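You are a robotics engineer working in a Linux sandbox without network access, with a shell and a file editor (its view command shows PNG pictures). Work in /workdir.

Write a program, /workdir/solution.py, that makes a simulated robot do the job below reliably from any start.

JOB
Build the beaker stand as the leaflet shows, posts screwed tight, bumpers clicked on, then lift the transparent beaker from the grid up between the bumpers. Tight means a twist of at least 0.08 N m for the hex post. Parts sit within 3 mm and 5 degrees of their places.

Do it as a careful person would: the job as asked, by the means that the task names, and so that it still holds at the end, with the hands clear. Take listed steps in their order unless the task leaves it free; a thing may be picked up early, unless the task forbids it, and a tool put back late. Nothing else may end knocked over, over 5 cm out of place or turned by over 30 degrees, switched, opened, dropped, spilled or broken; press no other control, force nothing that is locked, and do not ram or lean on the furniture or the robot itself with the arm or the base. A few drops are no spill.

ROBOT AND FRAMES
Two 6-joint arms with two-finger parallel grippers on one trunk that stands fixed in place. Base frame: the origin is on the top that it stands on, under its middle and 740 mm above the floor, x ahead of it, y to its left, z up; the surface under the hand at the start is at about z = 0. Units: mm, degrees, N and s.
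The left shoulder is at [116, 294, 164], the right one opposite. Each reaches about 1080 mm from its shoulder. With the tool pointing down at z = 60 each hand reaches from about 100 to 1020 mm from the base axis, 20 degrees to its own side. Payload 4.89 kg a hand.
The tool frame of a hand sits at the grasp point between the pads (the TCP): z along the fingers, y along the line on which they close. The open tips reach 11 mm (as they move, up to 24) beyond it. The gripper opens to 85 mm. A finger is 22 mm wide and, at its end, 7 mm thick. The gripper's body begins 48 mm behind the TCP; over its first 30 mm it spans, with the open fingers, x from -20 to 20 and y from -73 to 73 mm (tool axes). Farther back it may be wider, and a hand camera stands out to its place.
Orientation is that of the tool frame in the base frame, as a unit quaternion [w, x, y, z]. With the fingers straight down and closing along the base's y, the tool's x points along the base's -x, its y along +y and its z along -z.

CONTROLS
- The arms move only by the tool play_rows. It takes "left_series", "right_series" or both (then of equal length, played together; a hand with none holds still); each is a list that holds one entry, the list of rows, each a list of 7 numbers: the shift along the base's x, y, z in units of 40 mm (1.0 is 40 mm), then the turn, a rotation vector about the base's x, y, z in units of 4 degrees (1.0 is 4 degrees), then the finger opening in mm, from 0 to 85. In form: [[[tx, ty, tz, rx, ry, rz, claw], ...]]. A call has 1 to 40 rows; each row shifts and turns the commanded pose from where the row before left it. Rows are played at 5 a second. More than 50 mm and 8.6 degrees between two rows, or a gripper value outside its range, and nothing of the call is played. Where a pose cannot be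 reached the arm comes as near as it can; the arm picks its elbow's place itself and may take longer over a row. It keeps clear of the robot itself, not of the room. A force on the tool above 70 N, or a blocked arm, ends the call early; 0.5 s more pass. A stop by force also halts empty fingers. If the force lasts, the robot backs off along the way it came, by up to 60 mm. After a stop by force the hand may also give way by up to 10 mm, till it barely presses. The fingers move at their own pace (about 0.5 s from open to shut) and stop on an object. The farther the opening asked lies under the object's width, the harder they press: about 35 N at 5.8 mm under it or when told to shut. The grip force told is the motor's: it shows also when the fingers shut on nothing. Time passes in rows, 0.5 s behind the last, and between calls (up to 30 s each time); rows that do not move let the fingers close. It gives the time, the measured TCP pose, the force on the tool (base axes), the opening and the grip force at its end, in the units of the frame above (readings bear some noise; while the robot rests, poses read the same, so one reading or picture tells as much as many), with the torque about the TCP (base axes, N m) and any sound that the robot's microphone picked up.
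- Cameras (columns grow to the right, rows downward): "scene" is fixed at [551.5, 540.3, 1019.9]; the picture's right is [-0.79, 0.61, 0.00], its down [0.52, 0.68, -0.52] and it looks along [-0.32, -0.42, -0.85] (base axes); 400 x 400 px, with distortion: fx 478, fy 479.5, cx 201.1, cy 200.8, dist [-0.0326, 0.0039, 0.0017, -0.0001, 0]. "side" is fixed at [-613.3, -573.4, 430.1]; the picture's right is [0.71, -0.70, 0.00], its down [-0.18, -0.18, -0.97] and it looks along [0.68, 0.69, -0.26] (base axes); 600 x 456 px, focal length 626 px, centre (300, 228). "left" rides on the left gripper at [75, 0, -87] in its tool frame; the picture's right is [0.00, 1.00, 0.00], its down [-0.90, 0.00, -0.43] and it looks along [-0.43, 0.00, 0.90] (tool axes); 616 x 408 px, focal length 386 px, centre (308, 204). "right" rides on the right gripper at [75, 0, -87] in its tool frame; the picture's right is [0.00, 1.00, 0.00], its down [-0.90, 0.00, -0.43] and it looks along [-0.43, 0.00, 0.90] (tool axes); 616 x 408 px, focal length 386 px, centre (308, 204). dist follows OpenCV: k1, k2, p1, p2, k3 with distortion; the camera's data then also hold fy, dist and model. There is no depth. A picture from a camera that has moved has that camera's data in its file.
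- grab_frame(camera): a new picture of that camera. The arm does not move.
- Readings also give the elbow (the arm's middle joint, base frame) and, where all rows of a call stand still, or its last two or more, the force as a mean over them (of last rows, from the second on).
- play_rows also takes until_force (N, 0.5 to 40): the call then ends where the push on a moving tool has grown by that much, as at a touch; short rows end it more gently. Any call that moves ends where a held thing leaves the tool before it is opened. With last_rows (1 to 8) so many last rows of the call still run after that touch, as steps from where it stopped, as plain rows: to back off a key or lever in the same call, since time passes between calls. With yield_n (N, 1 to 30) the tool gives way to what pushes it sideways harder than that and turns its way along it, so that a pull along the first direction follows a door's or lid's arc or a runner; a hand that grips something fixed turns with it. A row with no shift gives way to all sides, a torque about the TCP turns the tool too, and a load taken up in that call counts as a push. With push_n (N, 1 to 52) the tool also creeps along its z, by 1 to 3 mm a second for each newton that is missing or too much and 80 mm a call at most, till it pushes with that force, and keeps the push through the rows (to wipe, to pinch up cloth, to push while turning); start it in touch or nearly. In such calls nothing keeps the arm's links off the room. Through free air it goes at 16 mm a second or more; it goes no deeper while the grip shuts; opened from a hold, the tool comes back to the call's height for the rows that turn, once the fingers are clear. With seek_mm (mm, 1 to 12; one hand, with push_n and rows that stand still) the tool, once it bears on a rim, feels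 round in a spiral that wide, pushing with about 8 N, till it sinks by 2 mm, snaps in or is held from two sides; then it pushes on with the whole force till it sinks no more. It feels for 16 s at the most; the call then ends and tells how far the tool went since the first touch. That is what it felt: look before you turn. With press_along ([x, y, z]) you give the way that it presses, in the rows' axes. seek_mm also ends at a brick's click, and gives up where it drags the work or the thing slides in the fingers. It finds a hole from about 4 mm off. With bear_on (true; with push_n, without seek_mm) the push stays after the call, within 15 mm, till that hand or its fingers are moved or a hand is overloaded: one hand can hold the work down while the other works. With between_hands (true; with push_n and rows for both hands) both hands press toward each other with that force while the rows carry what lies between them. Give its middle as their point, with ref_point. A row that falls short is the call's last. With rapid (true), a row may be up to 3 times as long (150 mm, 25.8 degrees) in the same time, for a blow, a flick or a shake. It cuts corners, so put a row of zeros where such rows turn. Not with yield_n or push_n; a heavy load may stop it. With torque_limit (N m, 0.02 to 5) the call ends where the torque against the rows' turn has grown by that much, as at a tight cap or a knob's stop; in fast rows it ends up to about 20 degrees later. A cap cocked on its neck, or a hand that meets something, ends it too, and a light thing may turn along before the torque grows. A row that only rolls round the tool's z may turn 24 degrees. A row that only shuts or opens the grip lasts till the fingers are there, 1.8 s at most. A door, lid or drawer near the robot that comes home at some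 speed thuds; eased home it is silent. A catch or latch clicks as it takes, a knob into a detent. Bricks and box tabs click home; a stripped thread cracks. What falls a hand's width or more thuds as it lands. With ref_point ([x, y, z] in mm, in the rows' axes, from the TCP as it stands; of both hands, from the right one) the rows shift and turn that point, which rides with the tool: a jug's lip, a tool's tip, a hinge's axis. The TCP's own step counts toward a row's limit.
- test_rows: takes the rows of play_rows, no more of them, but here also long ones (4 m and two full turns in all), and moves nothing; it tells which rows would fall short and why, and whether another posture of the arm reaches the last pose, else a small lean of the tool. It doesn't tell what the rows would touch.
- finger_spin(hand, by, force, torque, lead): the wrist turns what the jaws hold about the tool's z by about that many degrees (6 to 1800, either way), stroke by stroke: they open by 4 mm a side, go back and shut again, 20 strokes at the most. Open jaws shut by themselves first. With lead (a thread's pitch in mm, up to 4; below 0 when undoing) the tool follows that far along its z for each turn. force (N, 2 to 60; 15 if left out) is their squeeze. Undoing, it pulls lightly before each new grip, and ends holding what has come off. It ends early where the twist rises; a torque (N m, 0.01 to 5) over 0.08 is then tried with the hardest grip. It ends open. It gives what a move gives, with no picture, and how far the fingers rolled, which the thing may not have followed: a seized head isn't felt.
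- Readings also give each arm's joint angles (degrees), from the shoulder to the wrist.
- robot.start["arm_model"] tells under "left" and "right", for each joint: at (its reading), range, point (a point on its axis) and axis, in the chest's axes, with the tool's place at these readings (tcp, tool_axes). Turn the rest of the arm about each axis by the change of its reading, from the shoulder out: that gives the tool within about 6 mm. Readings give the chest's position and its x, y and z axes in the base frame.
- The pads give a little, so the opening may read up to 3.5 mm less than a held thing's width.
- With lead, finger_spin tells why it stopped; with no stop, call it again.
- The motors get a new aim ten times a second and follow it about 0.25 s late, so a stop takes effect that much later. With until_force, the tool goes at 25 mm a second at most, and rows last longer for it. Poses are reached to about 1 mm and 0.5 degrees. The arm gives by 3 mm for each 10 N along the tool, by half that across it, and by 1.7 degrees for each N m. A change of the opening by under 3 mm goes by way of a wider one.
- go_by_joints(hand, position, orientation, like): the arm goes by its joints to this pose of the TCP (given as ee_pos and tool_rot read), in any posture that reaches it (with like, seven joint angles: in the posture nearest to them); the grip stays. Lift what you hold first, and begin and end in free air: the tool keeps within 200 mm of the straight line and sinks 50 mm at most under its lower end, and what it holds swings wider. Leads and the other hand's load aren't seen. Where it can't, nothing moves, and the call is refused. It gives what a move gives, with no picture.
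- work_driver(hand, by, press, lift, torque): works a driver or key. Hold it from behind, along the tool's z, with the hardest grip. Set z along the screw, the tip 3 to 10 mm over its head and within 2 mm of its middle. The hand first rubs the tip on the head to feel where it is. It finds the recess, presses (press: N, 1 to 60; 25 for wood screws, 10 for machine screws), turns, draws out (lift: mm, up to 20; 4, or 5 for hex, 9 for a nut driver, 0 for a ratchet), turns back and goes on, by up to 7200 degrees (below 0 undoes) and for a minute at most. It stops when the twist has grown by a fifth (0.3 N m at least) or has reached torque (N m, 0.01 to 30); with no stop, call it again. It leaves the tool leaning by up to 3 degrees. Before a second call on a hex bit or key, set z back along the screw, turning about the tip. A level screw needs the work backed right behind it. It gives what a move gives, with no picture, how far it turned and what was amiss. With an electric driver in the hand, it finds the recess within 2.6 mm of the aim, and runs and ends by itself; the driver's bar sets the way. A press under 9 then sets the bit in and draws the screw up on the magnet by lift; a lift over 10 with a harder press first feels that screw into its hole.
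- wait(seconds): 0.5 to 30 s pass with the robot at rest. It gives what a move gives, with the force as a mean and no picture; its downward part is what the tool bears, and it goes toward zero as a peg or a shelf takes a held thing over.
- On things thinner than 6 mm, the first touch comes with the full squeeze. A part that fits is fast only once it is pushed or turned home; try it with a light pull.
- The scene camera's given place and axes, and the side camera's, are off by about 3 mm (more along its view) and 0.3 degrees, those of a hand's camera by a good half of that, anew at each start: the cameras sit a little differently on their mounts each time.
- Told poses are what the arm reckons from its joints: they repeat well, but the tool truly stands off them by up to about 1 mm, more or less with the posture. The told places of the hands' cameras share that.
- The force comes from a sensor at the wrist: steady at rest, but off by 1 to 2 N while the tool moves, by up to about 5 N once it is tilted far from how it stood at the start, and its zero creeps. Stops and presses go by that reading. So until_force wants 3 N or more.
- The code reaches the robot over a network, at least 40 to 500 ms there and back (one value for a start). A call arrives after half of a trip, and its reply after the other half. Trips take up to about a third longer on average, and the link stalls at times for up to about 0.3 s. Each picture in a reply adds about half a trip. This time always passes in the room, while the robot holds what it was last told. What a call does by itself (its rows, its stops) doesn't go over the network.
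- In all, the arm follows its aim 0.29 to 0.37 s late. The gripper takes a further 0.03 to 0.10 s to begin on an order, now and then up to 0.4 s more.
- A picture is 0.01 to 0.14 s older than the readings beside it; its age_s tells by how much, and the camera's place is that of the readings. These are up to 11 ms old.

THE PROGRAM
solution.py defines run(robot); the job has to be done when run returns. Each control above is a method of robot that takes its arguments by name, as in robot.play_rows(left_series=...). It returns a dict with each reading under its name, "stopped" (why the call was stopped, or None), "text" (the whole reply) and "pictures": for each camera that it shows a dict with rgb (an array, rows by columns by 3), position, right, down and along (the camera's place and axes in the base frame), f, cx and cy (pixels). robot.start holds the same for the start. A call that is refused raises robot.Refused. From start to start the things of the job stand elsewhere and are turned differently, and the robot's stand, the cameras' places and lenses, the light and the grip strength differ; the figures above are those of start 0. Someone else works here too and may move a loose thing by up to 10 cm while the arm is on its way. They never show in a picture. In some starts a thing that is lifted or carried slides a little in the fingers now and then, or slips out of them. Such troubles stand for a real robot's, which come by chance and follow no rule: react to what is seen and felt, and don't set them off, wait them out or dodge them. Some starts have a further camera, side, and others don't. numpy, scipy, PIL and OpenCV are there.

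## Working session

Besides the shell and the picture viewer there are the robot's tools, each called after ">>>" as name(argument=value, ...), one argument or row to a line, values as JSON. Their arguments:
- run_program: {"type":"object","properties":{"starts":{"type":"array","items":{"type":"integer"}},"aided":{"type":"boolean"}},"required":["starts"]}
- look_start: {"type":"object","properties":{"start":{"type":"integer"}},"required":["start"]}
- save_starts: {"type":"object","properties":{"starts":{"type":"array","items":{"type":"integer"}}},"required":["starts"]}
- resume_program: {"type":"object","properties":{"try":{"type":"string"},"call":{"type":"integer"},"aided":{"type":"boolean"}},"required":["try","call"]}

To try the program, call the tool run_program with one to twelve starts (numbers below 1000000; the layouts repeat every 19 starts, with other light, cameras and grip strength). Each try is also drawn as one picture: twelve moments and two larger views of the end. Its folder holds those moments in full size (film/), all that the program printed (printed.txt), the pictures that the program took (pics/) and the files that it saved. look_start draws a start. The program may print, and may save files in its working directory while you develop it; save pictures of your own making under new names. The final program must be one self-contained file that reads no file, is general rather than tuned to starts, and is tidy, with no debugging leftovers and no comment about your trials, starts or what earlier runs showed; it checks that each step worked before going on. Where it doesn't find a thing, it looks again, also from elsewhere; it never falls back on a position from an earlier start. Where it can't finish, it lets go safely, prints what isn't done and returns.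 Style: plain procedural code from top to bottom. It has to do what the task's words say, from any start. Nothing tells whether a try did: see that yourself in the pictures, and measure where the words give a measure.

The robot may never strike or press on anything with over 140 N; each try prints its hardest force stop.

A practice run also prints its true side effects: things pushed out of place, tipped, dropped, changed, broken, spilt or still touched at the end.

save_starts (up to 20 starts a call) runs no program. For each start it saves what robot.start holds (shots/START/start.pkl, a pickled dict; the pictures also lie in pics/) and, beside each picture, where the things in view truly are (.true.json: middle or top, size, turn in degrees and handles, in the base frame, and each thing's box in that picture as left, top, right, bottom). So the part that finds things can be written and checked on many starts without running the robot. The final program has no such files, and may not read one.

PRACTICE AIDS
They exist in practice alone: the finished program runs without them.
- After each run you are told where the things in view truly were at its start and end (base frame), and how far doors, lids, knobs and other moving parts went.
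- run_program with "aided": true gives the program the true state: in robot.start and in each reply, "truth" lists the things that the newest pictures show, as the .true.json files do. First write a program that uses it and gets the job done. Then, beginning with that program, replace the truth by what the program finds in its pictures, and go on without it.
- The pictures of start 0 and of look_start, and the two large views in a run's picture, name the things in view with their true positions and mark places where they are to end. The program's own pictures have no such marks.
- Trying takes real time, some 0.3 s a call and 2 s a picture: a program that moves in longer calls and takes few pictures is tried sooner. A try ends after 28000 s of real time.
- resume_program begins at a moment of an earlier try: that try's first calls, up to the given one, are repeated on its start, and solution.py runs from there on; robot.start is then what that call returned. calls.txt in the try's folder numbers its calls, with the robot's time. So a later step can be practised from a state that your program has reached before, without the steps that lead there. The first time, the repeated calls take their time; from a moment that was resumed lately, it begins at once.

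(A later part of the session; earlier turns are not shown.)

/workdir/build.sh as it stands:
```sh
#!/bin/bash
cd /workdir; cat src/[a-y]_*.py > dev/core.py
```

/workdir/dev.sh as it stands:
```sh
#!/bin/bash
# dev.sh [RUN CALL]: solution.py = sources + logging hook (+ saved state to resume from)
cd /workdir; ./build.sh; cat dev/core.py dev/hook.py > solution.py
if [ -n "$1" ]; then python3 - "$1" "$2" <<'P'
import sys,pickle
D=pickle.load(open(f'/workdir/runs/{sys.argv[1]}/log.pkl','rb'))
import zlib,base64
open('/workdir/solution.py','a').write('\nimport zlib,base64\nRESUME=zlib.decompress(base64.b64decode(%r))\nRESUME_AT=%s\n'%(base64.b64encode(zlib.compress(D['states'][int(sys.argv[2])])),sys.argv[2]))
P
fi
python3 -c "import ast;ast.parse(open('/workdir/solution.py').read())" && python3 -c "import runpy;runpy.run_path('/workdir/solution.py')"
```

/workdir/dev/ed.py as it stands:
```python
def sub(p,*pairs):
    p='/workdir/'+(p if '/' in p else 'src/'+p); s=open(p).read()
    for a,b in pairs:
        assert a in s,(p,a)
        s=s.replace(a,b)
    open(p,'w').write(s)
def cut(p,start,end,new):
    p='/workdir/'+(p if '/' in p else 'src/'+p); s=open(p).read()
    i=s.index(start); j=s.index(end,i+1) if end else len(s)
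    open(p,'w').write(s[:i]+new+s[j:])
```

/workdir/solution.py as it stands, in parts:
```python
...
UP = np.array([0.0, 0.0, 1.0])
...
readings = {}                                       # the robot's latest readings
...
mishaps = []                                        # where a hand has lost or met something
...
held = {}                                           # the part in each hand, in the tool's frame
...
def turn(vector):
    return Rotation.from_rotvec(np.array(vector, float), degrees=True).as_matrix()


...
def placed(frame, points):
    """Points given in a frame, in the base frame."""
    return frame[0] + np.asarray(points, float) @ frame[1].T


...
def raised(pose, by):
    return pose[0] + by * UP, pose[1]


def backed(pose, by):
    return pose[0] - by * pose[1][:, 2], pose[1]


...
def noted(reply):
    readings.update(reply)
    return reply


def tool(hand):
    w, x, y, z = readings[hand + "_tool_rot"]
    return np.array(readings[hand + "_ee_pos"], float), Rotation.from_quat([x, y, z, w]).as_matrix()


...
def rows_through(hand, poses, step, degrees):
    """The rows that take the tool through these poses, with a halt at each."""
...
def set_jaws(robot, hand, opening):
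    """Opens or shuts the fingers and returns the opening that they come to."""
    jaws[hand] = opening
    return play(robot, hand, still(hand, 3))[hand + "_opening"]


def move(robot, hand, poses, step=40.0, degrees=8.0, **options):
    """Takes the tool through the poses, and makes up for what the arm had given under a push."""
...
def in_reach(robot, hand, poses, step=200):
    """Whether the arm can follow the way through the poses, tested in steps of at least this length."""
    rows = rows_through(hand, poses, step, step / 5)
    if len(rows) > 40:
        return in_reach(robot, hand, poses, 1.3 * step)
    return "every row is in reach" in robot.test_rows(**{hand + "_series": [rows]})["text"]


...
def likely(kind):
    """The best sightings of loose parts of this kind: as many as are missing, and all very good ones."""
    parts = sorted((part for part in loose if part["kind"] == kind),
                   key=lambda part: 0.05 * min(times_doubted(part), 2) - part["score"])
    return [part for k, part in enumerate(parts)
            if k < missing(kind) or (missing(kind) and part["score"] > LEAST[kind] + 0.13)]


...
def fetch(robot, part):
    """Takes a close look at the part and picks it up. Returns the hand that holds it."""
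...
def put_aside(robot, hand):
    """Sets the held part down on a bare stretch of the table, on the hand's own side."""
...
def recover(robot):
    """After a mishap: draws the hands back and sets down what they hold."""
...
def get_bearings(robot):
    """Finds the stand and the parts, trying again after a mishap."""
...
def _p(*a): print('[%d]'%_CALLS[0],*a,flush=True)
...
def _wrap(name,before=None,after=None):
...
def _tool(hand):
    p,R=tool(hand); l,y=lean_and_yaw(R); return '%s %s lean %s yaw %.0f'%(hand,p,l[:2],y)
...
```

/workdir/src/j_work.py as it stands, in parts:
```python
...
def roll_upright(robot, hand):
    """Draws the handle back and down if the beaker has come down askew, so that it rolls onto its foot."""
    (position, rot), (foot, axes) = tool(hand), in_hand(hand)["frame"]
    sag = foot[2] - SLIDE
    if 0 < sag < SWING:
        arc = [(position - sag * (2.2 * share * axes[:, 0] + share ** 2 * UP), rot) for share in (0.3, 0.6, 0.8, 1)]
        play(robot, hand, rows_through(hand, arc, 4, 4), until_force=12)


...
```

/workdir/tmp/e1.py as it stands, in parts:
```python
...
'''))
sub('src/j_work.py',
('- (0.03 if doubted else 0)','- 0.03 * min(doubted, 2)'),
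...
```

```bash
cd /workdir && ./dev.sh && cat > dev/x_beaker.py <<'E'

def _bt(robot,tag):
    r=robot.grab_frame(camera='right'); T=[t for t in (r.get('truth') or []) if 'beaker' in t['name']]
    _p('BEAKER',tag,_tool('right'),'o',readings['right_opening'],'F',readings['right_force'],[(t['centre'],t['tilt'],t['yaw'],t['foot_top_z']) for t in T])
    return T
_PLAN=[]
def _regrip(r,robot,hand,part,hold):
    if not _PLAN: return
    up,pitch=_PLAN.pop(0); keep=held.pop(hand); p=tool(hand); y=part['frame'][1][:,1]
    set_jaws(robot,hand,36)
    pads=placed(p,15*UP)+up*UP; rot=turn(pitch*y)@p[1]; q=backed((pads,rot),15)
    if not in_reach(robot,hand,[q]): q=raised(p,up); _p('no pitch')
    move(robot,hand,[raised(p,up),q],8,4); set_jaws(robot,hand,0)
    _p('INJECTED',up,pitch,readings[hand+'_opening'])
    move(robot,hand,[raised(q,70),raised(p,up+90)],6,3)
    held[hand]=keep
_wrap('take_hold',None,_regrip)
def _run(robot):
    noted(robot.start)
    get_bearings(robot)
    for plan in ((0,0),(30,-30),(30,0),(20,-40),(34,-45),(39,0),(42,0),(44,0)):
        try:
            _PLAN[:]=[plan] if plan[0] else []
            hand=fetch(robot,likely('beaker')[0])
            move(robot,hand,[raised(tool(hand),90)],15,4)
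            _bt(robot,'carried')
            put_aside(robot,hand)
            T=_bt(robot,'set')
            if T and T[0]['tilt']>20: return
        except (Trouble,robot.Refused) as t:
            print('Trouble',t); recover(robot); T=_bt(robot,'recovered'); mishaps.clear()
            if not likely('beaker') or (T and T[0]['tilt']>20): return
_wrap('roll_upright',lambda robot,hand:_bt(robot,'touch'),lambda r,robot,hand:_bt(robot,'rolled'))
E
cat dev/x_beaker.py >> solution.py; python3 -c "import runpy;runpy.run_path('/workdir/solution.py')"
```

```text
(no output)
```

>>> run_program(
  starts=[49,47],
  aided=true,
)

```text
start 49: the program ran to its end; ended at 700 s after 432 calls; force stops 0; side effects: none; picture: runs/032_start49/film.png
truly, at the start (base frame, mm): brass spacer middle [494.0, -13.0, 35.0], turned -84.0 degrees; brass spacer middle [539.0, 68.0, 35.0], turned -77.0 degrees; brass spacer middle [106.0, 201.0, 35.0], turned 1.0 degrees; brass spacer middle [479.0, 50.0, 35.0], turned -131.0 degrees; plain deck middle [404.0, 338.0, 25.0], turned -64.0 degrees; pinned deck middle [435.0, -371.0, 20.0], turned -107.0 degrees; small transparent beaker middle [353.0, -173.0, 72.0], turned 35.0 degrees; hex post middle [286.0, 145.0, 44.0], turned -90.0 degrees; hex post middle [341.0, 145.0, 44.0], turned -90.0 degrees; hex post middle [396.0, 145.0, 44.0], turned -90.0 degrees; hex post middle [451.0, 145.0, 44.0], turned -90.0 degrees; guide bumper middle [190.0, 26.0, 11.0], turned -79.0 degrees; guide bumper middle [238.0, 26.0, 11.0], turned -115.0 degrees; guide bumper middle [211.0, -84.0, 11.0], turned 94.0 degrees; guide bumper middle [254.0, -187.0, 11.0], turned -81.0 degrees; parts bin middle [648.0, 460.0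, 63.0], turned -86.0 degrees
truly, at the end (base frame, mm): brass spacer middle [494.0, -13.0, 35.0], turned -84.0 degrees; brass spacer middle [539.0, 68.0, 35.0], turned -77.0 degrees; brass spacer middle [106.0, 201.0, 35.0], turned 1.0 degrees; brass spacer middle [479.0, 50.0, 35.0], turned -131.0 degrees; plain deck middle [404.0, 338.0, 25.0], turned -64.0 degrees; pinned deck middle [435.0, -371.0, 20.0], turned -107.0 degrees; small transparent beaker middle [337.0, -550.0, 41.0], turned -59.0 degrees; hex post middle [286.0, 145.0, 44.0], turned -90.0 degrees; hex post middle [341.0, 145.0, 44.0], turned -90.0 degrees; hex post middle [396.0, 145.0, 44.0], turned -90.0 degrees; hex post middle [451.0, 145.0, 44.0], turned -90.0 degrees; guide bumper middle [190.0, 26.0, 11.0], turned -79.0 degrees; guide bumper middle [238.0, 26.0, 11.0], turned -115.0 degrees; guide bumper middle [211.0, -84.0, 11.0], turned 94.0 degrees; guide bumper middle [254.0, -187.0, 11.0], turned -81.0 degrees; parts bin middle [648.0, 460.0, 63.0], turned -86.0 degrees
BEAKER carried right [ 316.6 -511.8  303.5] lean [-0.1  0.1] yaw -60 o 20.0 F [-0.4, -0.1, -2.2] [([339.0, -551.0, 243.0], 4, -61.0, [197.0, 288.0])]
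[419]   put_aside
[425]    ['lower'] r [317.0, -514.6, 98.9] F [-0.2, -0.7, -1.2] o 20.0 ['stopped in row 19 (right hand): the force on the tool changed by as mu']
[426] BEAKER touch right [ 317.  -514.6   98.9] lean [-0.5 -0.1] yaw -60 o 20.0 F [-0.2, -0.7, -1.2] [([341.0, -557.0, 41.0], 0, -60.0, [0.0, 83.0])]
[428] BEAKER rolled right [ 305.9 -495.6   92.7] lean [-0.5 -0.2] yaw -60 o 20.0 F [-2.2, 1.0, 8.2] [([333.0, -542.0, 42.0], 9, -60.0, [-8.0, 92.0])]
[432] BEAKER set right [ 305.4 -496.   173.1] lean [-0.5 -0.2] yaw -60 o 28.8 F [-0.5, -0.6, -0.1] [([337.0, -550.0, 41.0], 0, -59.0, [0.0, 82.0])]
cpu 52 pictures 95 calls 432 rss 448

start 47: the program ran to its end; ended at 695 s after 431 calls; force stops 0; side effects: none; picture: runs/032_start47/film.png
truly, at the start (base frame, mm): brass spacer middle [454.0, 185.0, 35.0], turned 140.0 degrees; brass spacer middle [58.0, -67.0, 35.0], turned -78.0 degrees; brass spacer middle [404.0, -26.0, 35.0], turned 103.0 degrees; brass spacer middle [411.0, 96.0, 35.0], turned 172.0 degrees; plain deck middle [199.0, 212.0, 24.0], turned -17.0 degrees; pinned deck middle [343.0, -453.0, 20.0], turned 89.0 degrees; small transparent beaker middle [253.0, -273.0, 72.0], turned 35.0 degrees; hex post middle [186.0, 45.0, 44.0], turned -90.0 degrees; hex post middle [235.0, 75.0, 44.0], turned 107.0 degrees; hex post middle [296.0, 45.0, 44.0], turned -90.0 degrees; hex post middle [366.0, 89.0, 44.0], turned 48.0 degrees; guide bumper middle [160.0, -43.0, 11.0], turned -99.0 degrees; guide bumper middle [135.0, -110.0, 11.0], turned 171.0 degrees; guide bumper middle [154.0, -185.0, 11.0], turned -102.0 degrees; guide bumper middle [99.0, -220.0, 11.0], turned -90.0 degrees; leaflet middle [550.0, -91.0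, 133.0], turned -94.0 degrees
truly, at the end (base frame, mm): brass spacer middle [454.0, 185.0, 35.0], turned 140.0 degrees; brass spacer middle [58.0, -67.0, 35.0], turned -78.0 degrees; brass spacer middle [404.0, -26.0, 35.0], turned 103.0 degrees; brass spacer middle [411.0, 96.0, 35.0], turned 172.0 degrees; plain deck middle [199.0, 212.0, 24.0], turned -17.0 degrees; pinned deck middle [343.0, -453.0, 20.0], turned 89.0 degrees; small transparent beaker middle [546.0, -406.0, 41.0], turned 0.0 degrees; hex post middle [186.0, 45.0, 44.0], turned -90.0 degrees; hex post middle [235.0, 75.0, 44.0], turned 107.0 degrees; hex post middle [296.0, 45.0, 44.0], turned -90.0 degrees; hex post middle [366.0, 89.0, 44.0], turned 48.0 degrees; guide bumper middle [160.0, -43.0, 11.0], turned -99.0 degrees; guide bumper middle [135.0, -110.0, 11.0], turned 171.0 degrees; guide bumper middle [154.0, -185.0, 11.0], turned -102.0 degrees; guide bumper middle [99.0, -220.0, 11.0], turned -90.0 degrees; tape measure middle [588.0, -520.0, 33.0], turned -65.0 degrees
] INJECTED 44 0 19.9
[418] BEAKER carried right [ 490.7 -410.2  305.9] lean [0.2 0.2] yaw 0 o 19.9 F [0.3, 0.2, -2.0] [([538.0, -409.0, 246.0], 0, 0.0, [205.0, 288.0])]
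[418]   put_aside
[424]    ['lower'] r [499.9, -407.7, 100.4] F [0.0, 0.3, 0.7] o 19.9 ['stopped in row 19 (right hand): the force on the tool changed by as mu']
[425] BEAKER touch right [ 499.9 -407.7  100.4] lean [ 0.3 -0.2] yaw 0 o 19.9 F [0.0, 0.3, 0.7] [([548.0, -407.0, 41.0], 0, 1.0, [0.0, 83.0])]
[427] BEAKER rolled right [ 476.  -407.5   91.3] lean [ 0.3 -0.3] yaw 0 o 19.9 F [-1.3, 0.2, 5.0] [([532.0, -406.0, 42.0], 14, 0.0, [-12.0, 96.0])]
[431] BEAKER set right [ 476.3 -407.5  171.8] lean [0.5 0. ] yaw 0 o 29.0 F [0.1, 0.2, -0.8] [([546.0, -406.0, 41.0], 0, 0.0, [0.0, 82.0])]
cpu 58 pictures 93 calls 431 rss 416
```

```bash
cd /workdir && for s in 49 47; do grep -E "BEAKER|INJ|Trouble|While|no pitch|roll_upright" runs/032_start$s/printed.txt | sed -E 's/lean \[[^]]*\]//; s/stopped in row/stop/' | cut -c1-170 | tail -n +5; echo; done
```

```text
[186] no pitch
[188] INJECTED 30 -30 19.6
[192] BEAKER carried right [ 305.1 -481.8  292.8]  yaw -58 o 19.6 F [0.2, 0.0, -1.4] [([331.0, -523.0, 246.0], 0, -58.0, [205.0, 288.0])]
[199] BEAKER touch right [ 315.8 -514.7   87.5]  yaw -60 o 19.6 F [0.0, 0.0, 0.8] [([340.0, -557.0, 41.0], 0, -60.0, [0.0, 83.0])]
[200] BEAKER rolled right [ 315.8 -514.7   87.5]  yaw -60 o 19.6 F [0.0, 0.0, 0.8] [([340.0, -557.0, 41.0], 0, -60.0, [0.0, 83.0])]
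[203] BEAKER set right [ 315.9 -514.4  167.6]  yaw -60 o 29.6 F [-0.1, 0.2, 0.2] [([340.0, -557.0, 41.0], 0, -60.0, [0.0, 82.0])]
[225] INJECTED 30 0 19.6
[229] BEAKER carried right [ 316.5 -515.2  291.5]  yaw -61 o 19.6 F [-0.1, -0.5, -1.7] [([340.0, -557.0, 246.0], 1, -60.0, [204.0, 288.0])]
[236] BEAKER touch right [ 315.7 -514.4   85.6]  yaw -60 o 19.6 F [0.2, -1.1, 0.7] [([340.0, -556.0, 41.0], 0, -60.0, [0.0, 83.0])]
[237] BEAKER rolled right [ 315.7 -514.4   85.6]  yaw -60 o 19.6 F [0.2, -1.1, 0.7] [([340.0, -556.0, 41.0], 0, -60.0, [0.0, 82.0])]
[240] BEAKER set right [ 315.7 -514.2  165.5]  yaw -60 o 29.6 F [0.2, -0.4, 0.0] [([340.0, -556.0, 41.0], 0, -60.0, [0.0, 82.0])]
[260] no pitch
[262] INJECTED 20 -40 19.6
[266] BEAKER carried right [ 316.7 -515.5  280.7]  yaw -60 o 19.6 F [-0.1, 0.1, -1.7] [([340.0, -556.0, 245.0], 0, -60.0, [204.0, 287.0])]
[273] BEAKER touch right [ 316.  -514.7   76.2]  yaw -60 o 19.6 F [0.3, -0.5, 1.2] [([340.0, -556.0, 41.0], 0, -60.0, [0.0, 83.0])]
[274] BEAKER rolled right [ 316.  -514.7   76.2]  yaw -60 o 19.6 F [0.3, -0.5, 1.2] [([340.0, -556.0, 41.0], 0, -60.0, [0.0, 83.0])]
[277] BEAKER set right [ 315.8 -514.6  156.3]  yaw -60 o 29.6 F [0.2, -0.3, 0.3] [([340.0, -556.0, 41.0], 0, -60.0, [0.0, 82.0])]
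[297] no pitch
[299] INJECTED 34 -45 19.6
[303] BEAKER carried right [ 315.6 -513.5  297. ]  yaw -60 o 19.6 F [-0.3, -0.5, -1.7] [([340.0, -555.0, 247.0], 0, -60.0, [205.0, 288.0])]
[310] BEAKER touch right [ 316.6 -513.6   98.2]  yaw -60 o 19.6 F [-0.2, -0.2, -1.8] [([340.0, -554.0, 46.0], 3, -60.0, [1.0, 91.0])]
[312] BEAKER rolled right [ 306.8 -497.5   91. ]  yaw -60 o 19.6 F [-0.4, -0.2, 3.1] [([332.0, -541.0, 41.0], 0, -60.0, [0.0, 83.0])]
[315] BEAKER set right [ 307.  -497.   169.1]  yaw -60 o 29.6 F [-0.5, -0.4, -0.6] [([332.0, -541.0, 41.0], 0, -60.0, [0.0, 82.0])]
[337] INJECTED 39 0 20.0
[341] BEAKER carried right [ 308.5 -498.4  299.6]  yaw -60 o 20.0 F [-0.1, -0.4, -1.8] [([332.0, -541.0, 245.0], 0, -61.0, [204.0, 287.0])]
[348] BEAKER touch right [ 316.6 -513.7   95.6]  yaw -60 o 20.0 F [0.2, -1.1, 0.7] [([341.0, -556.0, 41.0], 0, -60.0, [0.0, 82.0])]
[350] BEAKER rolled right [ 308.8 -501.1   91.5]  yaw -60 o 20.0 F [-1.2, 0.9, 7.4] [([335.0, -547.0, 42.0], 6, -60.0, [-5.0, 89.0])]
[354] BEAKER set right [ 308.8 -501.2  171. ]  yaw -60 o 29.6 F [-0.3, -0.5, -1.1] [([338.0, -552.0, 41.0], 0, -60.0, [0.0, 82.0])]
[376] INJECTED 42 0 20.0
[380] BEAKER carried right [ 314.8 -509.1  302.6]  yaw -61 o 20.0 F [-0.5, -0.5, -2.1] [([339.0, -552.0, 245.0], 0, -61.0, [204.0, 287.0])]
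[387] BEAKER touch right [ 316.7 -514.1   98.1]  yaw -60 o 20.0 F [0.0, -0.9, 0.1] [([341.0, -557.0, 41.0], 0, -61.0, [0.0, 83.0])]
[389] BEAKER rolled right [ 306.5 -496.3   91.8]  yaw -60 o 20.0 F [-1.0, 0.7, 6.4] [([334.0, -545.0, 42.0], 10, -60.0, [-8.0, 92.0])]
[393] BEAKER set right [ 306.  -496.5  171.6]  yaw -60 o 29.6 F [-0.3, -0.7, -0.2] [([339.0, -552.0, 41.0], 0, -60.0, [0.0, 82.0])]
[415] INJECTED 44 0 20.0
[419] BEAKER carried right [ 316.6 -511.8  303.5]  yaw -60 o 20.0 F [-0.4, -0.1, -2.2] [([339.0, -551.0, 243.0], 4, -61.0, [197.0, 288.0])]
[426] BEAKER touch right [ 317.  -514.6   98.9]  yaw -60 o 20.0 F [-0.2, -0.7, -1.2] [([341.0, -557.0, 41.0], 0, -60.0, [0.0, 83.0])]
[428] BEAKER rolled right [ 305.9 -495.6   92.7]  yaw -60 o 20.0 F [-2.2, 1.0, 8.2] [([333.0, -542.0, 42.0], 9, -60.0, [-8.0, 92.0])]
[432] BEAKER set right [ 305.4 -496.   173.1]  yaw -60 o 28.8 F [-0.5, -0.6, -0.1] [([337.0, -550.0, 41.0], 0, -59.0, [0.0, 82.0])]

[172] INJECTED 30 -30 19.6
[176] BEAKER carried right [ 499.9 -409.4  292. ]  yaw -1 o 19.6 F [0.1, 0.2, -1.6] [([527.0, -409.0, 228.0], 29, 0.0, [163.0, 292.0])]
[183] BEAKER touch right [ 499.8 -408.5  123.3]  yaw 0 o 19.6 F [0.3, 0.3, 0.8] [([528.0, -407.0, 59.0], 29, 2.0, [-6.0, 123.0])]
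[185] BEAKER rolled right [ 425.5 -408.5   89.7]  yaw 0 o 19.6 F [0.3, 0.0, 4.5] [([479.0, -408.0, 41.0], 2, 0.0, [-2.0, 85.0])]
[189] BEAKER set right [ 425.9 -408.3  170.4]  yaw 0 o 29.7 F [0.0, 0.6, -0.6] [([480.0, -408.0, 41.0], 0, 0.0, [0.0, 82.0])]
[211] INJECTED 30 0 19.9
[215] BEAKER carried right [ 432.2 -409.   291.1]  yaw 0 o 19.9 F [0.1, 0.1, -1.5] [([479.0, -408.0, 247.0], 0, 0.0, [205.0, 288.0])]
[222] BEAKER touch right [ 500.4 -408.6   84.8]  yaw 1 o 19.9 F [0.3, 0.3, 0.9] [([548.0, -407.0, 41.0], 0, 1.0, [0.0, 83.0])]
[223] BEAKER rolled right [ 500.4 -408.6   84.8]  yaw 1 o 19.9 F [0.3, 0.3, 0.9] [([548.0, -407.0, 41.0], 0, 1.0, [0.0, 83.0])]
[226] BEAKER set right [ 499.9 -408.2  164.7]  yaw 0 o 28.7 F [0.1, 0.2, -0.5] [([548.0, -407.0, 41.0], 0, 1.0, [0.0, 82.0])]
[248] INJECTED 20 -40 18.5
[252] BEAKER carried right [ 500.2 -407.8  281.6]  yaw 0 o 18.5 F [-0.1, 0.5, -1.3] [([524.0, -407.0, 220.0], 39, 0.0, [152.0, 288.0])]
[259] BEAKER touch right [ 502.3 -399.1  126. ]  yaw -30 o 17.5 F [-0.2, 0.3, 0.8] [([523.0, -410.0, 62.0], 43, -29.0, [-8.0, 131.0])]
[260]    ['roll_upright'] r [472.4, -382.6, 122.3] F [0.1, 0.2, -1.3] o 17.5 ['stop 14 (right hand): the force on the tool changed by as mu']
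[261] BEAKER rolled right [ 472.4 -382.6  122.3]  yaw -29 o 17.5 F [0.1, 0.2, -1.3] [([500.0, -396.0, 61.0], 36, -29.0, [-7.0, 128.0])]
[264] BEAKER set right [ 472.2 -382.5  202.4]  yaw -29 o 29.7 F [-0.2, 0.2, -0.4] [([472.0, -383.0, 41.0], 0, -28.0, [0.0, 82.0])]
[296] no pitch
[298] INJECTED 34 -45 19.9
[302] BEAKER carried right [ 429.4 -361.8  295.2]  yaw -27 o 19.9 F [0.6, 0.0, -2.0] [([471.0, -383.0, 245.0], 0, -28.0, [204.0, 287.0])]
[309] BEAKER touch right [ 501.2 -407.7   90.8]  yaw 0 o 19.9 F [0.6, 0.0, 0.8] [([549.0, -407.0, 41.0], 0, 0.0, [0.0, 82.0])]
[311] BEAKER rolled right [ 497.5 -407.3   90.4]  yaw 0 o 19.9 F [1.1, -0.7, 2.1] [([546.0, -407.0, 41.0], 1, 0.0, [-1.0, 83.0])]
[314] BEAKER set right [ 496.6 -407.1  169.1]  yaw 0 o 28.7 F [0.1, 0.1, -0.1] [([546.0, -407.0, 41.0], 0, -1.0, [0.0, 82.0])]
[336] INJECTED 39 0 19.9
[340] BEAKER carried right [ 499.9 -407.6  299.9]  yaw 0 o 19.9 F [-0.1, 0.5, -1.7] [([547.0, -408.0, 247.0], 0, -1.0, [206.0, 288.0])]
[347] BEAKER touch right [ 501.1 -406.9   94. ]  yaw -0 o 19.9 F [0.2, 0.3, -1.2] [([548.0, -407.0, 41.0], 0, -1.0, [0.0, 83.0])]
[349] BEAKER rolled right [ 491.4 -407.7   92. ]  yaw 0 o 19.9 F [0.2, 0.6, 5.9] [([541.0, -408.0, 42.0], 3, -1.0, [-3.0, 86.0])]
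[353] BEAKER set right [ 491.  -407.2  171.1]  yaw 0 o 28.7 F [-0.2, 0.7, -0.1] [([544.0, -407.0, 41.0], 0, -1.0, [0.0, 82.0])]
[375] INJECTED 42 0 19.9
[379] BEAKER carried right [ 496.6 -407.2  303.9]  yaw -3 o 19.9 F [0.0, 0.5, -1.5] [([543.0, -408.0, 245.0], 1, -1.0, [204.0, 287.0])]
[386] BEAKER touch right [ 500.6 -408.4   99.6]  yaw -1 o 19.9 F [0.2, 0.5, -1.1] [([548.0, -407.0, 42.0], 0, 1.0, [0.0, 83.0])]
[388] BEAKER rolled right [ 478.2 -407.7   93.2]  yaw -0 o 19.9 F [-2.7, 1.6, 9.3] [([531.0, -407.0, 42.0], 9, 1.0, [-8.0, 92.0])]
[392] BEAKER set right [ 478.  -407.3  173.1]  yaw -0 o 29.0 F [0.0, 0.5, -0.4] [([539.0, -409.0, 41.0], 0, 1.0, [0.0, 82.0])]
[414] INJECTED 44 0 19.9
[418] BEAKER carried right [ 490.7 -410.2  305.9]  yaw 0 o 19.9 F [0.3, 0.2, -2.0] [([538.0, -409.0, 246.0], 0, 0.0, [205.0, 288.0])]
[425] BEAKER touch right [ 499.9 -407.7  100.4]  yaw 0 o 19.9 F [0.0, 0.3, 0.7] [([548.0, -407.0, 41.0], 0, 1.0, [0.0, 83.0])]
[427] BEAKER rolled right [ 476.  -407.5   91.3]  yaw 0 o 19.9 F [-1.3, 0.2, 5.0] [([532.0, -406.0, 42.0], 14, 0.0, [-12.0, 96.0])]
[431] BEAKER set right [ 476.3 -407.5  171.8]  yaw 0 o 29.0 F [0.1, 0.2, -0.8] [([546.0, -406.0, 41.0], 0, 0.0, [0.0, 82.0])]
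```

```bash
cd /workdir && python3 - <<'E'
import sys; sys.path.insert(0,'dev')
from ed import *
sub('src/j_work.py',('rows_through(hand, arc, 4, 4), until_force=12)','rows_through(hand, arc, 4, 4), until_force=25)'))
E
./dev.sh; awk 'length>120' src/*.py; cat >> solution.py <<'E'
DROPS={"hex post":[0.12,1],"spacer":[0.15,1],"bumper":[0.2,1],"plain deck":[0.1,1],"pinned deck":[0.1,1],"beaker":[0.0,1]}
E
```

```text
(no output)
```

>>> run_program(
  starts=[51,49,43,53,45,52],
  aided=true,
)

```text
start 51: the program ran to its end; ended at 2026 s after 1021 calls; force stops 0; side effects: none; picture: runs/033_start51/film.png
truly, at the start (base frame, mm): brass spacer middle [445.0, 88.0, 20.0], turned 31.0 degrees; brass spacer middle [73.0, 46.0, 35.0], turned -153.0 degrees; brass spacer middle [574.0, 181.0, 35.0], turned -120.0 degrees; brass spacer middle [479.0, 250.0, 35.0], turned -177.0 degrees; plain deck middle [282.0, 318.0, 21.0], turned -70.0 degrees; pinned deck middle [405.0, -385.0, 21.0], turned -5.0 degrees; small transparent beaker middle [360.0, -170.0, 72.0], turned 33.0 degrees; hex post middle [286.0, 145.0, 44.0], turned -90.0 degrees; hex post middle [341.0, 145.0, 44.0], turned -90.0 degrees; hex post middle [396.0, 145.0, 44.0], turned -90.0 degrees; hex post middle [476.0, 193.0, 44.0], turned -88.0 degrees; guide bumper middle [180.0, 9.0, 11.0], turned 120.0 degrees; guide bumper middle [247.0, 86.0, 11.0], turned -47.0 degrees; guide bumper middle [205.0, -57.0, 11.0], turned -94.0 degrees; guide bumper middle [260.0, -166.0, 11.0], turned -115.0 degrees; leaflet middle [656.0, -94.0, 133.0], turned -98.0 degrees
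truly, at the end (base frame, mm): brass spacer middle [418.0, -51.0, 110.0], turned -34.0 degrees; brass spacer middle [318.0, 51.0, 110.0], turned 48.0 degrees; brass spacer middle [317.0, -51.0, 110.0], turned 125.0 degrees; brass spacer middle [419.0, 50.0, 110.0], turned 139.0 degrees; plain deck middle [368.0, -1.0, 82.0], turned -90.0 degrees; pinned deck middle [368.0, 0.0, 145.0], turned 90.0 degrees; small transparent beaker middle [355.0, -13.0, 180.0], turned 45.0 degrees; hex post middle [317.0, 51.0, 51.0], turned -90.0 degrees; hex post middle [419.0, -51.0, 51.0], turned -149.0 degrees; hex post middle [419.0, 51.0, 51.0], turned 89.0 degrees; hex post middle [317.0, -51.0, 51.0], turned -91.0 degrees; guide bumper middle [368.0, 43.0, 151.0], turned 150.0 degrees; guide bumper middle [368.0, -42.0, 151.0], turned -47.0 degrees; guide bumper middle [411.0, 0.0, 151.0], turned -124.0 degrees; guide bumper middle [326.0, 0.0, 151.0], turned -139.0 degrees; parts bin middle [648.0, 460.0, 63.0], turned -86.0 degrees
t1941 beaker [ 374.  -158.7   85.4] t0 y34 s0.25
[989] stock cpu154 beaker [ 374.9 -160.3   92.4] t0 y33 s0.26
[993]   resighted grasp beaker [ 375.  -160.4   92.4] t0 y33 s0.22 moved [ 0.  -0.2  0. ]
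[995]   hold right [ 320.2 -196.3   87. ] lean [-0.2  0.2] yaw 33 beaker [-65.8  -0.2  54.3] ax [0.004, -0.001, -1.0] w17.3
[996]   seat [0. 0.]
[1003]    ['lower'] r [321.6, -46.9, 195.1] F [1.0, 0.3, -0.7] o 17.3 ['stopped in row 18 (right hand): the force on the tool changed by as mu']
[1003]   seated right [321.6 -46.9 195.1] lean [0.1 0. ] yaw 45 off [-0.3 -0.2  1.8] False nudge [ 0.2 -0.   0. ]
[1005]   verify
[1019]   resighted verify beaker [367.9   0.3 198.8] t0 y45 s0.34 moved [-0.1  0.3  0.3]
The stand is built and the beaker stands on it.
cpu 154 pictures 193 calls 1021 rss 1168

start 49: the program ran to its end; ended at 1435 s after 644 calls; force stops 0; side effects: none; picture: runs/033_start49/film.png
truly, at the start (base frame, mm): brass spacer middle [494.0, -13.0, 35.0], turned -84.0 degrees; brass spacer middle [539.0, 68.0, 35.0], turned -77.0 degrees; brass spacer middle [106.0, 201.0, 35.0], turned 1.0 degrees; brass spacer middle [479.0, 50.0, 35.0], turned -131.0 degrees; plain deck middle [404.0, 338.0, 25.0], turned -64.0 degrees; pinned deck middle [435.0, -371.0, 20.0], turned -107.0 degrees; small transparent beaker middle [353.0, -173.0, 72.0], turned 35.0 degrees; hex post middle [286.0, 145.0, 44.0], turned -90.0 degrees; hex post middle [341.0, 145.0, 44.0], turned -90.0 degrees; hex post middle [396.0, 145.0, 44.0], turned -90.0 degrees; hex post middle [451.0, 145.0, 44.0], turned -90.0 degrees; guide bumper middle [190.0, 26.0, 11.0], turned -79.0 degrees; guide bumper middle [238.0, 26.0, 11.0], turned -115.0 degrees; guide bumper middle [211.0, -84.0, 11.0], turned 94.0 degrees; guide bumper middle [254.0, -187.0, 11.0], turned -81.0 degrees; parts bin middle [648.0, 460.0, 63.0], turned -86.0 degrees
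truly, at the end (base frame, mm): brass spacer middle [419.0, 50.0, 110.0], turned -115.0 degrees; brass spacer middle [317.0, -51.0, 110.0], turned -93.0 degrees; brass spacer middle [418.0, -51.0, 110.0], turned -176.0 degrees; plain deck middle [367.0, -1.0, 82.0], turned -90.0 degrees; pinned deck middle [369.0, 0.0, 145.0], turned -90.0 degrees; small transparent beaker middle [354.0, -13.0, 180.0], turned 46.0 degrees; hex post middle [317.0, 51.0, 51.0], turned -149.0 degrees; hex post middle [317.0, -51.0, 51.0], turned -150.0 degrees; hex post middle [419.0, 51.0, 51.0], turned -149.0 degrees; hex post middle [419.0, -51.0, 51.0], turned -151.0 degrees; guide bumper middle [368.0, -43.0, 151.0], turned -65.0 degrees; guide bumper middle [411.0, -1.0, 151.0], turned -85.0 degrees; guide bumper middle [369.0, 42.0, 151.0], turned 94.0 degrees; guide bumper middle [326.0, 0.0, 151.0], turned -80.0 degrees; parts bin middle [648.0, 460.0, 63.0], turned -86.0 degrees; tape measure middle [688.0, -420.0, 33.0], turned -65.0 degrees
 FETCH t1345 beaker [ 368.  -162.2   92.1] t0 y35 s0.28
[612] stock cpu107 beaker [ 368.  -162.3   91.9] t0 y35 s0.28
[616]   resighted grasp beaker [ 369.1 -162.3   91.9] t0 y35 s0.23 moved [ 1.2 -0.   0. ]
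[618]   hold right [ 314.6 -200.4   85.9] lean [ 0.  -0.1] yaw 35 beaker [-65.9   0.1  54.2] ax [-0.002, -0.001, -1.0] w17.2
[619]   seat [0. 0.]
[626]    ['lower'] r [321.7, -46.9, 194.0] F [-0.1, -1.2, 1.0] o 17.2 ['stopped in row 20 (right hand): the force on the tool changed by as mu']
[626]   seated right [321.7 -46.9 194. ] lean [-0.  -0.3] yaw 46 off [-0.3  0.3  0.9] False nudge [0. 0. 0.]
[628]   verify
[642]   resighted verify beaker [367.5   0.9 198.1] t0 y46 s0.34 moved [-0.6  0.3  0.1]
The stand is built and the beaker stands on it.
cpu 108 pictures 120 calls 644 rss 1196

start 43: the program ran to its end; ended at 1563 s after 645 calls; force stops 0; side effects: none; picture: runs/033_start43/film.png
truly, at the start (base frame, mm): brass spacer middle [507.0, -17.0, 35.0], turned -17.0 degrees; brass spacer middle [475.0, 415.0, 35.0], turned -107.0 degrees; brass spacer middle [538.0, 162.0, 35.0], turned -60.0 degrees; plain deck middle [347.0, 414.0, 25.0], turned 159.0 degrees; pinned deck middle [351.0, -330.0, 21.0], turned -10.0 degrees; small transparent beaker middle [353.0, -123.0, 72.0], turned 35.0 degrees; hex post middle [285.0, 195.0, 44.0], turned -90.0 degrees; hex post middle [340.0, 195.0, 44.0], turned -90.0 degrees; hex post middle [395.0, 195.0, 44.0], turned -90.0 degrees; hex post middle [441.0, 186.0, 44.0], turned -73.0 degrees; guide bumper middle [228.0, 35.0, 11.0], turned 31.0 degrees; guide bumper middle [252.0, -28.0, 11.0], turned -110.0 degrees; parts bin middle [648.0, 510.0, 63.0], turned -86.0 degrees; tape measure middle [688.0, -370.0, 33.0], turned -65.0 degrees; leaflet middle [682.0, 50.0, 133.0], turned -90.0 degrees
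truly, at the end (base frame, mm): brass spacer middle [419.0, -1.0, 110.0], turned -2.0 degrees; brass spacer middle [317.0, 101.0, 110.0], turned -77.0 degrees; brass spacer middle [418.0, 101.0, 110.0], turned -90.0 degrees; brass spacer middle [317.0, 0.0, 110.0], turned 90.0 degrees; plain deck middle [368.0, 49.0, 82.0], turned 90.0 degrees; pinned deck middle [369.0, 50.0, 145.0], turned 90.0 degrees; small transparent beaker middle [355.0, 37.0, 180.0], turned 45.0 degrees; hex post middle [419.0, -1.0, 51.0], turned -150.0 degrees; hex post middle [419.0, 101.0, 51.0], turned -89.0 degrees; hex post middle [317.0, -1.0, 51.0], turned -150.0 degrees; hex post middle [317.0, 101.0, 51.0], turned -90.0 degrees; guide bumper middle [326.0, 50.0, 151.0], turned 130.0 degrees; guide bumper middle [368.0, 93.0, 151.0], turned 1.0 degrees; guide bumper middle [411.0, 51.0, 151.0], turned -110.0 degrees; guide bumper middle [369.0, 8.0, 151.0], turned -37.0 degrees; parts bin middle [648.0, 510.0, 63.0], turned -86.0 degrees
.1]
[599] FETCH t1464 beaker [ 369.1 -112.2   91.3] t0 y35 s0.33
[613] stock cpu109 beaker [ 368.8 -111.6   91.7] t0 y35 s0.29
[617]   resighted grasp beaker [ 369.3 -111.3   91.7] t0 y35 s0.26 moved [0.6 0.2 0. ]
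[619]   hold right [ 315.7 -149.3   85.8] lean [ 0.  -0.1] yaw 35 beaker [-65.3   0.4  54.2] ax [-0.002, -0.001, -1.0] w17.7
[620]   seat [0. 0.]
[627]    ['lower'] r [322.2, 4.4, 193.8] F [0.7, 1.2, -0.1] o 17.7 ['stopped in row 20 (right hand): the force on the tool changed by as mu']
[627]   seated right [322.2   4.4 193.8] lean [ 0.4 -0.6] yaw 45 off [0.  0.8 1.3] False nudge [0. 0. 0.]
[629]   verify
[643]   resighted verify beaker [368.2  50.3 199. ] t0 y46 s0.33 moved [-0.2  0.5  0.5]
The stand is built and the beaker stands on it.
cpu 109 pictures 120 calls 645 rss 1196

start 53: the program ran to its end; ended at 2277 s after 1380 calls; force stops 0; side effects: none; picture: runs/033_start53/film.png
truly, at the start (base frame, mm): brass spacer middle [108.0, 72.0, 35.0], turned 31.0 degrees; brass spacer middle [172.0, 122.0, 35.0], turned -104.0 degrees; brass spacer middle [220.0, 104.0, 35.0], turned -87.0 degrees; brass spacer middle [165.0, 180.0, 35.0], turned 66.0 degrees; plain deck middle [377.0, 292.0, 25.0], turned 158.0 degrees; pinned deck middle [388.0, -420.0, 22.0], turned 92.0 degrees; small transparent beaker middle [353.0, -223.0, 72.0], turned 35.0 degrees; hex post middle [286.0, 95.0, 44.0], turned -90.0 degrees; hex post middle [341.0, 95.0, 44.0], turned -90.0 degrees; hex post middle [396.0, 95.0, 44.0], turned -90.0 degrees; hex post middle [451.0, 95.0, 44.0], turned -90.0 degrees; guide bumper middle [211.0, -12.0, 11.0], turned 164.0 degrees; guide bumper middle [189.0, -109.0, 11.0], turned -63.0 degrees; guide bumper middle [266.0, -83.0, 11.0], turned -115.0 degrees; guide bumper middle [213.0, -151.0, 11.0], turned 102.0 degrees; leaflet middle [627.0, -63.0, 133.0], turned -80.0 degrees
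truly, at the end (base frame, mm): brass spacer middle [419.0, 0.0, 110.0], turned -104.0 degrees; brass spacer middle [419.0, -101.0, 110.0], turned -176.0 degrees; brass spacer middle [317.0, -101.0, 110.0], turned 51.0 degrees; plain deck middle [368.0, -51.0, 82.0], turned 90.0 degrees; pinned deck middle [368.0, -50.0, 145.0], turned -90.0 degrees; small transparent beaker middle [353.0, -223.0, 72.0], turned 35.0 degrees; hex post middle [317.0, -101.0, 51.0], turned -89.0 degrees; hex post middle [419.0, -101.0, 51.0], turned 91.0 degrees; hex post middle [419.0, 1.0, 51.0], turned -149.0 degrees; hex post middle [317.0, 1.0, 51.0], turned -150.0 degrees; guide bumper middle [368.0, -7.0, 151.0], turned 179.0 degrees; guide bumper middle [365.0, -34.0, 21.0], turned 74.0 degrees; guide bumper middle [411.0, -50.0, 151.0], turned -86.0 degrees; guide bumper middle [368.0, -92.0, 151.0], turned 102.0 degrees; tape measure middle [688.0, -470.0, 33.0], turned -65.0 degrees; leaflet middle [627.0, -63.0, 133.0], turned -80.0 degrees
recover
Trying again: no bumper is to be seen
[1380]   recover
Trying again: no bumper is to be seen
[1380]   recover
Trying again: no bumper is to be seen
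[1380]   recover
Trying again: no bumper is to be seen
[1380]   recover
Trying again: no bumper is to be seen
[1380]   recover
Trying again: no bumper is to be seen
[1380]   recover
Trying again: no bumper is to be seen
[1380]   recover
Trying again: no bumper is to be seen
[1380]   recover
Trying again: no bumper is to be seen
[1380]   recover
Trying again: no bumper is to be seen
[1380]   recover
Trying again: no bumper is to be seen
[1380]   recover
Trying again: no bumper is to be seen
[1380]   recover
Stopped: too many tries with the bumper
[1380]   recover
Not done: 1 x bumper, 1 x beaker
cpu 243 pictures 292 calls 1380 rss 1195

start 45: the program ran to its end; ended at 1543 s after 679 calls; force stops 0; side effects: none; picture: runs/033_start45/film.png
truly, at the start (base frame, mm): brass spacer middle [517.0, 286.0, 35.0], turned -70.0 degrees; brass spacer middle [275.0, -36.0, 35.0], turned 144.0 degrees; brass spacer middle [57.0, 85.0, 35.0], turned -102.0 degrees; brass spacer middle [497.0, 35.0, 35.0], turned 10.0 degrees; plain deck middle [385.0, 405.0, 20.0], turned 78.0 degrees; pinned deck middle [334.0, -385.0, 21.0], turned 169.0 degrees; small transparent beaker middle [353.0, -173.0, 72.0], turned 35.0 degrees; hex post middle [286.0, 145.0, 44.0], turned -90.0 degrees; hex post middle [339.0, 173.0, 44.0], turned -38.0 degrees; hex post middle [409.0, 176.0, 44.0], turned -119.0 degrees; hex post middle [451.0, 145.0, 44.0], turned -90.0 degrees; guide bumper middle [239.0, 62.0, 11.0], turned -71.0 degrees; guide bumper middle [236.0, 21.0, 11.0], turned -114.0 degrees; guide bumper middle [210.0, -95.0, 11.0], turned -109.0 degrees; guide bumper middle [196.0, -145.0, 11.0], turned -67.0 degrees; leaflet middle [667.0, 15.0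, 133.0], turned -87.0 degrees
truly, at the end (base frame, mm): brass spacer middle [317.0, -51.0, 110.0], turned -116.0 degrees; brass spacer middle [419.0, -51.0, 110.0], turned 25.0 degrees; brass spacer middle [317.0, 51.0, 110.0], turned 69.0 degrees; brass spacer middle [418.0, 51.0, 110.0], turned -20.0 degrees; plain deck middle [367.0, -1.0, 82.0], turned -90.0 degrees; pinned deck middle [368.0, 0.0, 145.0], turned -90.0 degrees; small transparent beaker middle [355.0, -13.0, 180.0], turned 46.0 degrees; hex post middle [317.0, 51.0, 51.0], turned -150.0 degrees; hex post middle [317.0, -51.0, 51.0], turned -30.0 degrees; hex post middle [419.0, 51.0, 51.0], turned -91.0 degrees; hex post middle [419.0, -51.0, 51.0], turned -151.0 degrees; guide bumper middle [368.0, 43.0, 151.0], turned -27.0 degrees; guide bumper middle [411.0, 0.0, 151.0], turned -159.0 degrees; guide bumper middle [369.0, -42.0, 151.0], turned -124.0 degrees; guide bumper middle [326.0, 0.0, 151.0], turned -96.0 degrees; parts bin middle [648.0, 460.0, 63.0], turned -86.0 degrees
3] FETCH t1450 beaker [ 368.2 -162.3   91.1] t0 y35 s0.32
[647] stock cpu142 beaker [ 368.5 -162.5   92.2] t0 y35 s0.29
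[651]   resighted grasp beaker [ 369.1 -162.7   92.2] t0 y35 s0.27 moved [ 0.5 -0.1  0. ]
[653]   hold right [ 315.  -200.    86.4] lean [-0.2  0.3] yaw 35 beaker [-65.9   0.1  53.8] ax [0.006, -0.0, -1.0] w17.2
[654]   seat [0. 0.]
[661]    ['lower'] r [322.8, -47.1, 194.9] F [-0.2, -0.2, -1.9] o 17.2 ['stopped in row 20 (right hand): the force on the tool changed by as mu']
[661]   seated right [322.8 -47.1 194.9] lean [-0.2  0.2] yaw 45 off [ 0.4 -0.2  1.4] False nudge [0. 0. 0.]
[663]   verify
[677]   resighted verify beaker [368.7  -0.1 199.3] t0 y45 s0.32 moved [-0.2  0.4  0.9]
The stand is built and the beaker stands on it.
cpu 143 pictures 127 calls 679 rss 1197

start 52: the program ran to its end; ended at 1697 s after 755 calls; force stops 0; side effects: none; picture: runs/033_start52/film.png
truly, at the start (base frame, mm): brass spacer middle [363.0, 186.0, 41.0], turned -168.0 degrees; brass spacer middle [224.0, 231.0, 35.0], turned -118.0 degrees; brass spacer middle [460.0, 43.0, 35.0], turned 127.0 degrees; brass spacer middle [522.0, 67.0, 35.0], turned 139.0 degrees; plain deck middle [251.0, 344.0, 18.0], turned -80.0 degrees; pinned deck middle [342.0, -367.0, 23.0], turned 4.0 degrees; small transparent beaker middle [353.0, -173.0, 72.0], turned 35.0 degrees; hex post middle [286.0, 145.0, 44.0], turned -90.0 degrees; hex post middle [341.0, 145.0, 44.0], turned -90.0 degrees; hex post middle [396.0, 145.0, 44.0], turned -90.0 degrees; hex post middle [451.0, 145.0, 44.0], turned -90.0 degrees; guide bumper middle [262.0, 15.0, 11.0], turned -73.0 degrees; guide bumper middle [187.0, -43.0, 11.0], turned -56.0 degrees; guide bumper middle [206.0, -125.0, 11.0], turned 93.0 degrees; guide bumper middle [197.0, -83.0, 11.0], turned -109.0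 degrees; tape measure middle [688.0, -420.0, 33.0], turned -65.0 degrees
truly, at the end (base frame, mm): brass spacer middle [318.0, -51.0, 110.0], turned 164.0 degrees; brass spacer middle [317.0, 50.0, 110.0], turned -58.0 degrees; brass spacer middle [419.0, 51.0, 110.0], turned 168.0 degrees; brass spacer middle [419.0, -51.0, 110.0], turned 168.0 degrees; plain deck middle [369.0, 1.0, 82.0], turned -90.0 degrees; pinned deck middle [368.0, 0.0, 145.0], turned 90.0 degrees; small transparent beaker middle [354.0, -13.0, 180.0], turned 45.0 degrees; hex post middle [317.0, 51.0, 51.0], turned -91.0 degrees; hex post middle [419.0, -51.0, 51.0], turned -150.0 degrees; hex post middle [317.0, -51.0, 51.0], turned -30.0 degrees; hex post middle [419.0, 51.0, 51.0], turned -149.0 degrees; guide bumper middle [410.0, 0.0, 151.0], turned -103.0 degrees; guide bumper middle [368.0, 43.0, 151.0], turned -86.0 degrees; guide bumper middle [325.0, 0.0, 151.0], turned 63.0 degrees; guide bumper middle [368.0, -42.0, 151.0], turned -154.0 degrees; parts bin middle [648.0, 460.0, 63.0], turned -86.0 degrees
] FETCH t1603 beaker [ 367.9 -162.3   91.3] t0 y35 s0.31
[723] stock cpu134 beaker [ 368.1 -162.1   91.6] t0 y35 s0.29
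[727]   resighted grasp beaker [ 368.7 -161.7   91.6] t0 y35 s0.27 moved [0.6 0.4 0. ]
[729]   hold right [ 314.3 -199.3   86.4] lean [0.2 0.1] yaw 35 beaker [-65.7  -0.6  54.9] ax [-0.001, 0.004, -1.0] w17.2
[730]   seat [0. 0.]
[737]    ['lower'] r [320.9, -46.8, 194.5] F [0.1, -0.4, 0.9] o 17.2 ['stopped in row 20 (right hand): the force on the tool changed by as mu']
[737]   seated right [320.9 -46.8 194.5] lean [ 0.4 -0.1] yaw 45 off [-0.3 -0.2  1.1] False nudge [-0.1 -0.3  0. ]
[739]   verify
[753]   resighted verify beaker [367.6  -0.8 198.9] t0 y45 s0.31 moved [-0.5 -0.3  0.7]
The stand is built and the beaker stands on it.
cpu 135 pictures 140 calls 755 rss 1197
```

```bash
cd /workdir; for s in 51 49 43 53 45 52; do echo "== $s"; grep -E "INJECTED|Trying again|While making|heard: thud|blocked" runs/033_start$s/printed.txt | cut -c1-150 | uniq -c | head -14; done; grep -B12 -A8 -m1 "bumper slipped" runs/033_start53/printed.txt | cut -c1-200
```

```text
== 51
      1 [173]    ['hover_over'] l [341.3, 6.7, 148.7] F [1.0, 0.7, -0.7] o 0.0 ['heard: thud', 'stopped in row 11 (left hand): the held thing left the tool; t
      1 Trying again: the hex post slipped out of the fingers
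      1 Trying again: the right hand does not see the hex post that it is to take
      1 [251] INJECTED DROP hex post row 8
      1 [251]    ['hover_over'] l [317.9, -51.8, 149.2] F [0.4, 0.5, -0.4] o 0.0 ['heard: thud']
      1 Trying again: the hex post slipped out of the fingers
      1 Trying again: the hex post has slid in the fingers
      1 [504] INJECTED DROP spacer row 8
      1 Trying again: the spacer slipped out of the fingers
      1 [589]    ['hover_over'] l [400.0, 80.3, 212.2] F [0.3, 0.1, -1.0] o 0.0 ['heard: thud', 'stopped in row 15 (left hand): the held thing left the tool; 
      1 Trying again: the spacer slipped out of the fingers
      1 Trying again: the spacer has slid in the fingers
      1 Trying again: the bumper has slid in the fingers
      1 Trying again: the fingers did not shut on the bumper
== 49
== 43
== 53
      1 [143] INJECTED DROP hex post row 8
      1 Trying again: the hex post slipped out of the fingers
      1 [636] INJECTED DROP bumper row 5
      1 [636]    ['hover_over'] r [258.3, -78.7, 240.7] F [-0.3, 0.4, 0.3] o 0.0 ['heard: thud']
      1 Trying again: the bumper slipped out of the fingers
      3 Trying again: a closer look shows no bumper there
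     23 Trying again: no bumper is to be seen
== 45
      1 [408] INJECTED DROP spacer row 12
      1 [408]    ['hover_over'] l [193.7, 66.4, 188.0] F [-0.7, -0.3, -0.6] o 0.0 ['heard: thud']
      1 Trying again: the spacer slipped out of the fingers
== 52
      1 [237] INJECTED DROP hex post row 3
      1 Trying again: the hex post slipped out of the fingers
      1 [377] INJECTED DROP spacer row 6
      1 [377]    ['hover_over'] l [435.9, -19.5, 189.2] F [0.0, -0.2, 1.2] o 0.0 ['heard: thud']
      1 Trying again: the spacer slipped out of the fingers
[604]   hold right [ 214.5 -150.1   28. ] lean [-0.3 -0.2] yaw 30 bumper [ 0.6  0.  27.6] ax [-0.0, 0.0, -1.0] w16.8
[605]   seat [  0.  -41.9]
[610]   inhand bumper [368.4 -91.7 197.1] t0 y0 s0.00 slid [ 0.  0. -0.] truth-c [-0.4 -0.3 -0.1] yaw 102.0 tilt 0
[612]    ['lower'] r [369.0, -91.8, 167.9] F [0.1, 0.3, 0.7] o 16.8 ['heard: snap', 'stopped in row 30 (right hand): the force on the tool changed by as mu']
[612]   seated right [369.  -91.8 167.9] lean [0.1 0.3] yaw 29 off [-0.3 -0.4 -0.3] True nudge [0. 0. 0.]
[614] FETCH t1381 bumper [ 190.2 -108.4   10.8] t0 y0 s0.60
[626] stock cpu114 bumper [ 189.9 -108.4   11. ] t0 y0 s0.59
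[630]   resighted grasp bumper [ 189.7 -108.4   11. ] t0 y-3 s0.54 moved [-0.2  0.   0. ]
[632]   hold right [ 189.1 -108.4   28.8] lean [-0.1 -0. ] yaw 45 bumper [-0.5 -0.  28.3] ax [0.001, 0.0, -1.0] w16.8
[633]   seat [-41.9   0. ]
[636] INJECTED DROP bumper row 5
[636]    ['hover_over'] r [258.3, -78.7, 240.7] F [-0.3, 0.4, 0.3] o 0.0 ['heard: thud']
Trying again: the bumper slipped out of the fingers
[636]   recover
[649] stock cpu116 beaker [ 368.2 -212.1   90.8] t0 y35 s0.28
[649] SURVEY ()
[711] stock cpu118 beaker [ 368.2 -212.1   90.8] t0 y35 s0.28
[711] stock cpu128 beaker [ 369.  -211.8   90.9] t0 y35 s0.31; bumper [ 690.7 -494.6   16.2] t97 y-40 s0.28
[711] SURVEY ()
[734]   test: right hand would fall short: row 1, 2 (row 1: the arm would meet the robot's body; short by 46.0 mm and 0.0 degrees; no clear posture reaches the last
[772] stock cpu129 beaker [ 369.  -211.8   90.9] t0 y35 s0.31; bumper [ 690.7 -494.6   16.2] t97 y-40 s0.28
```

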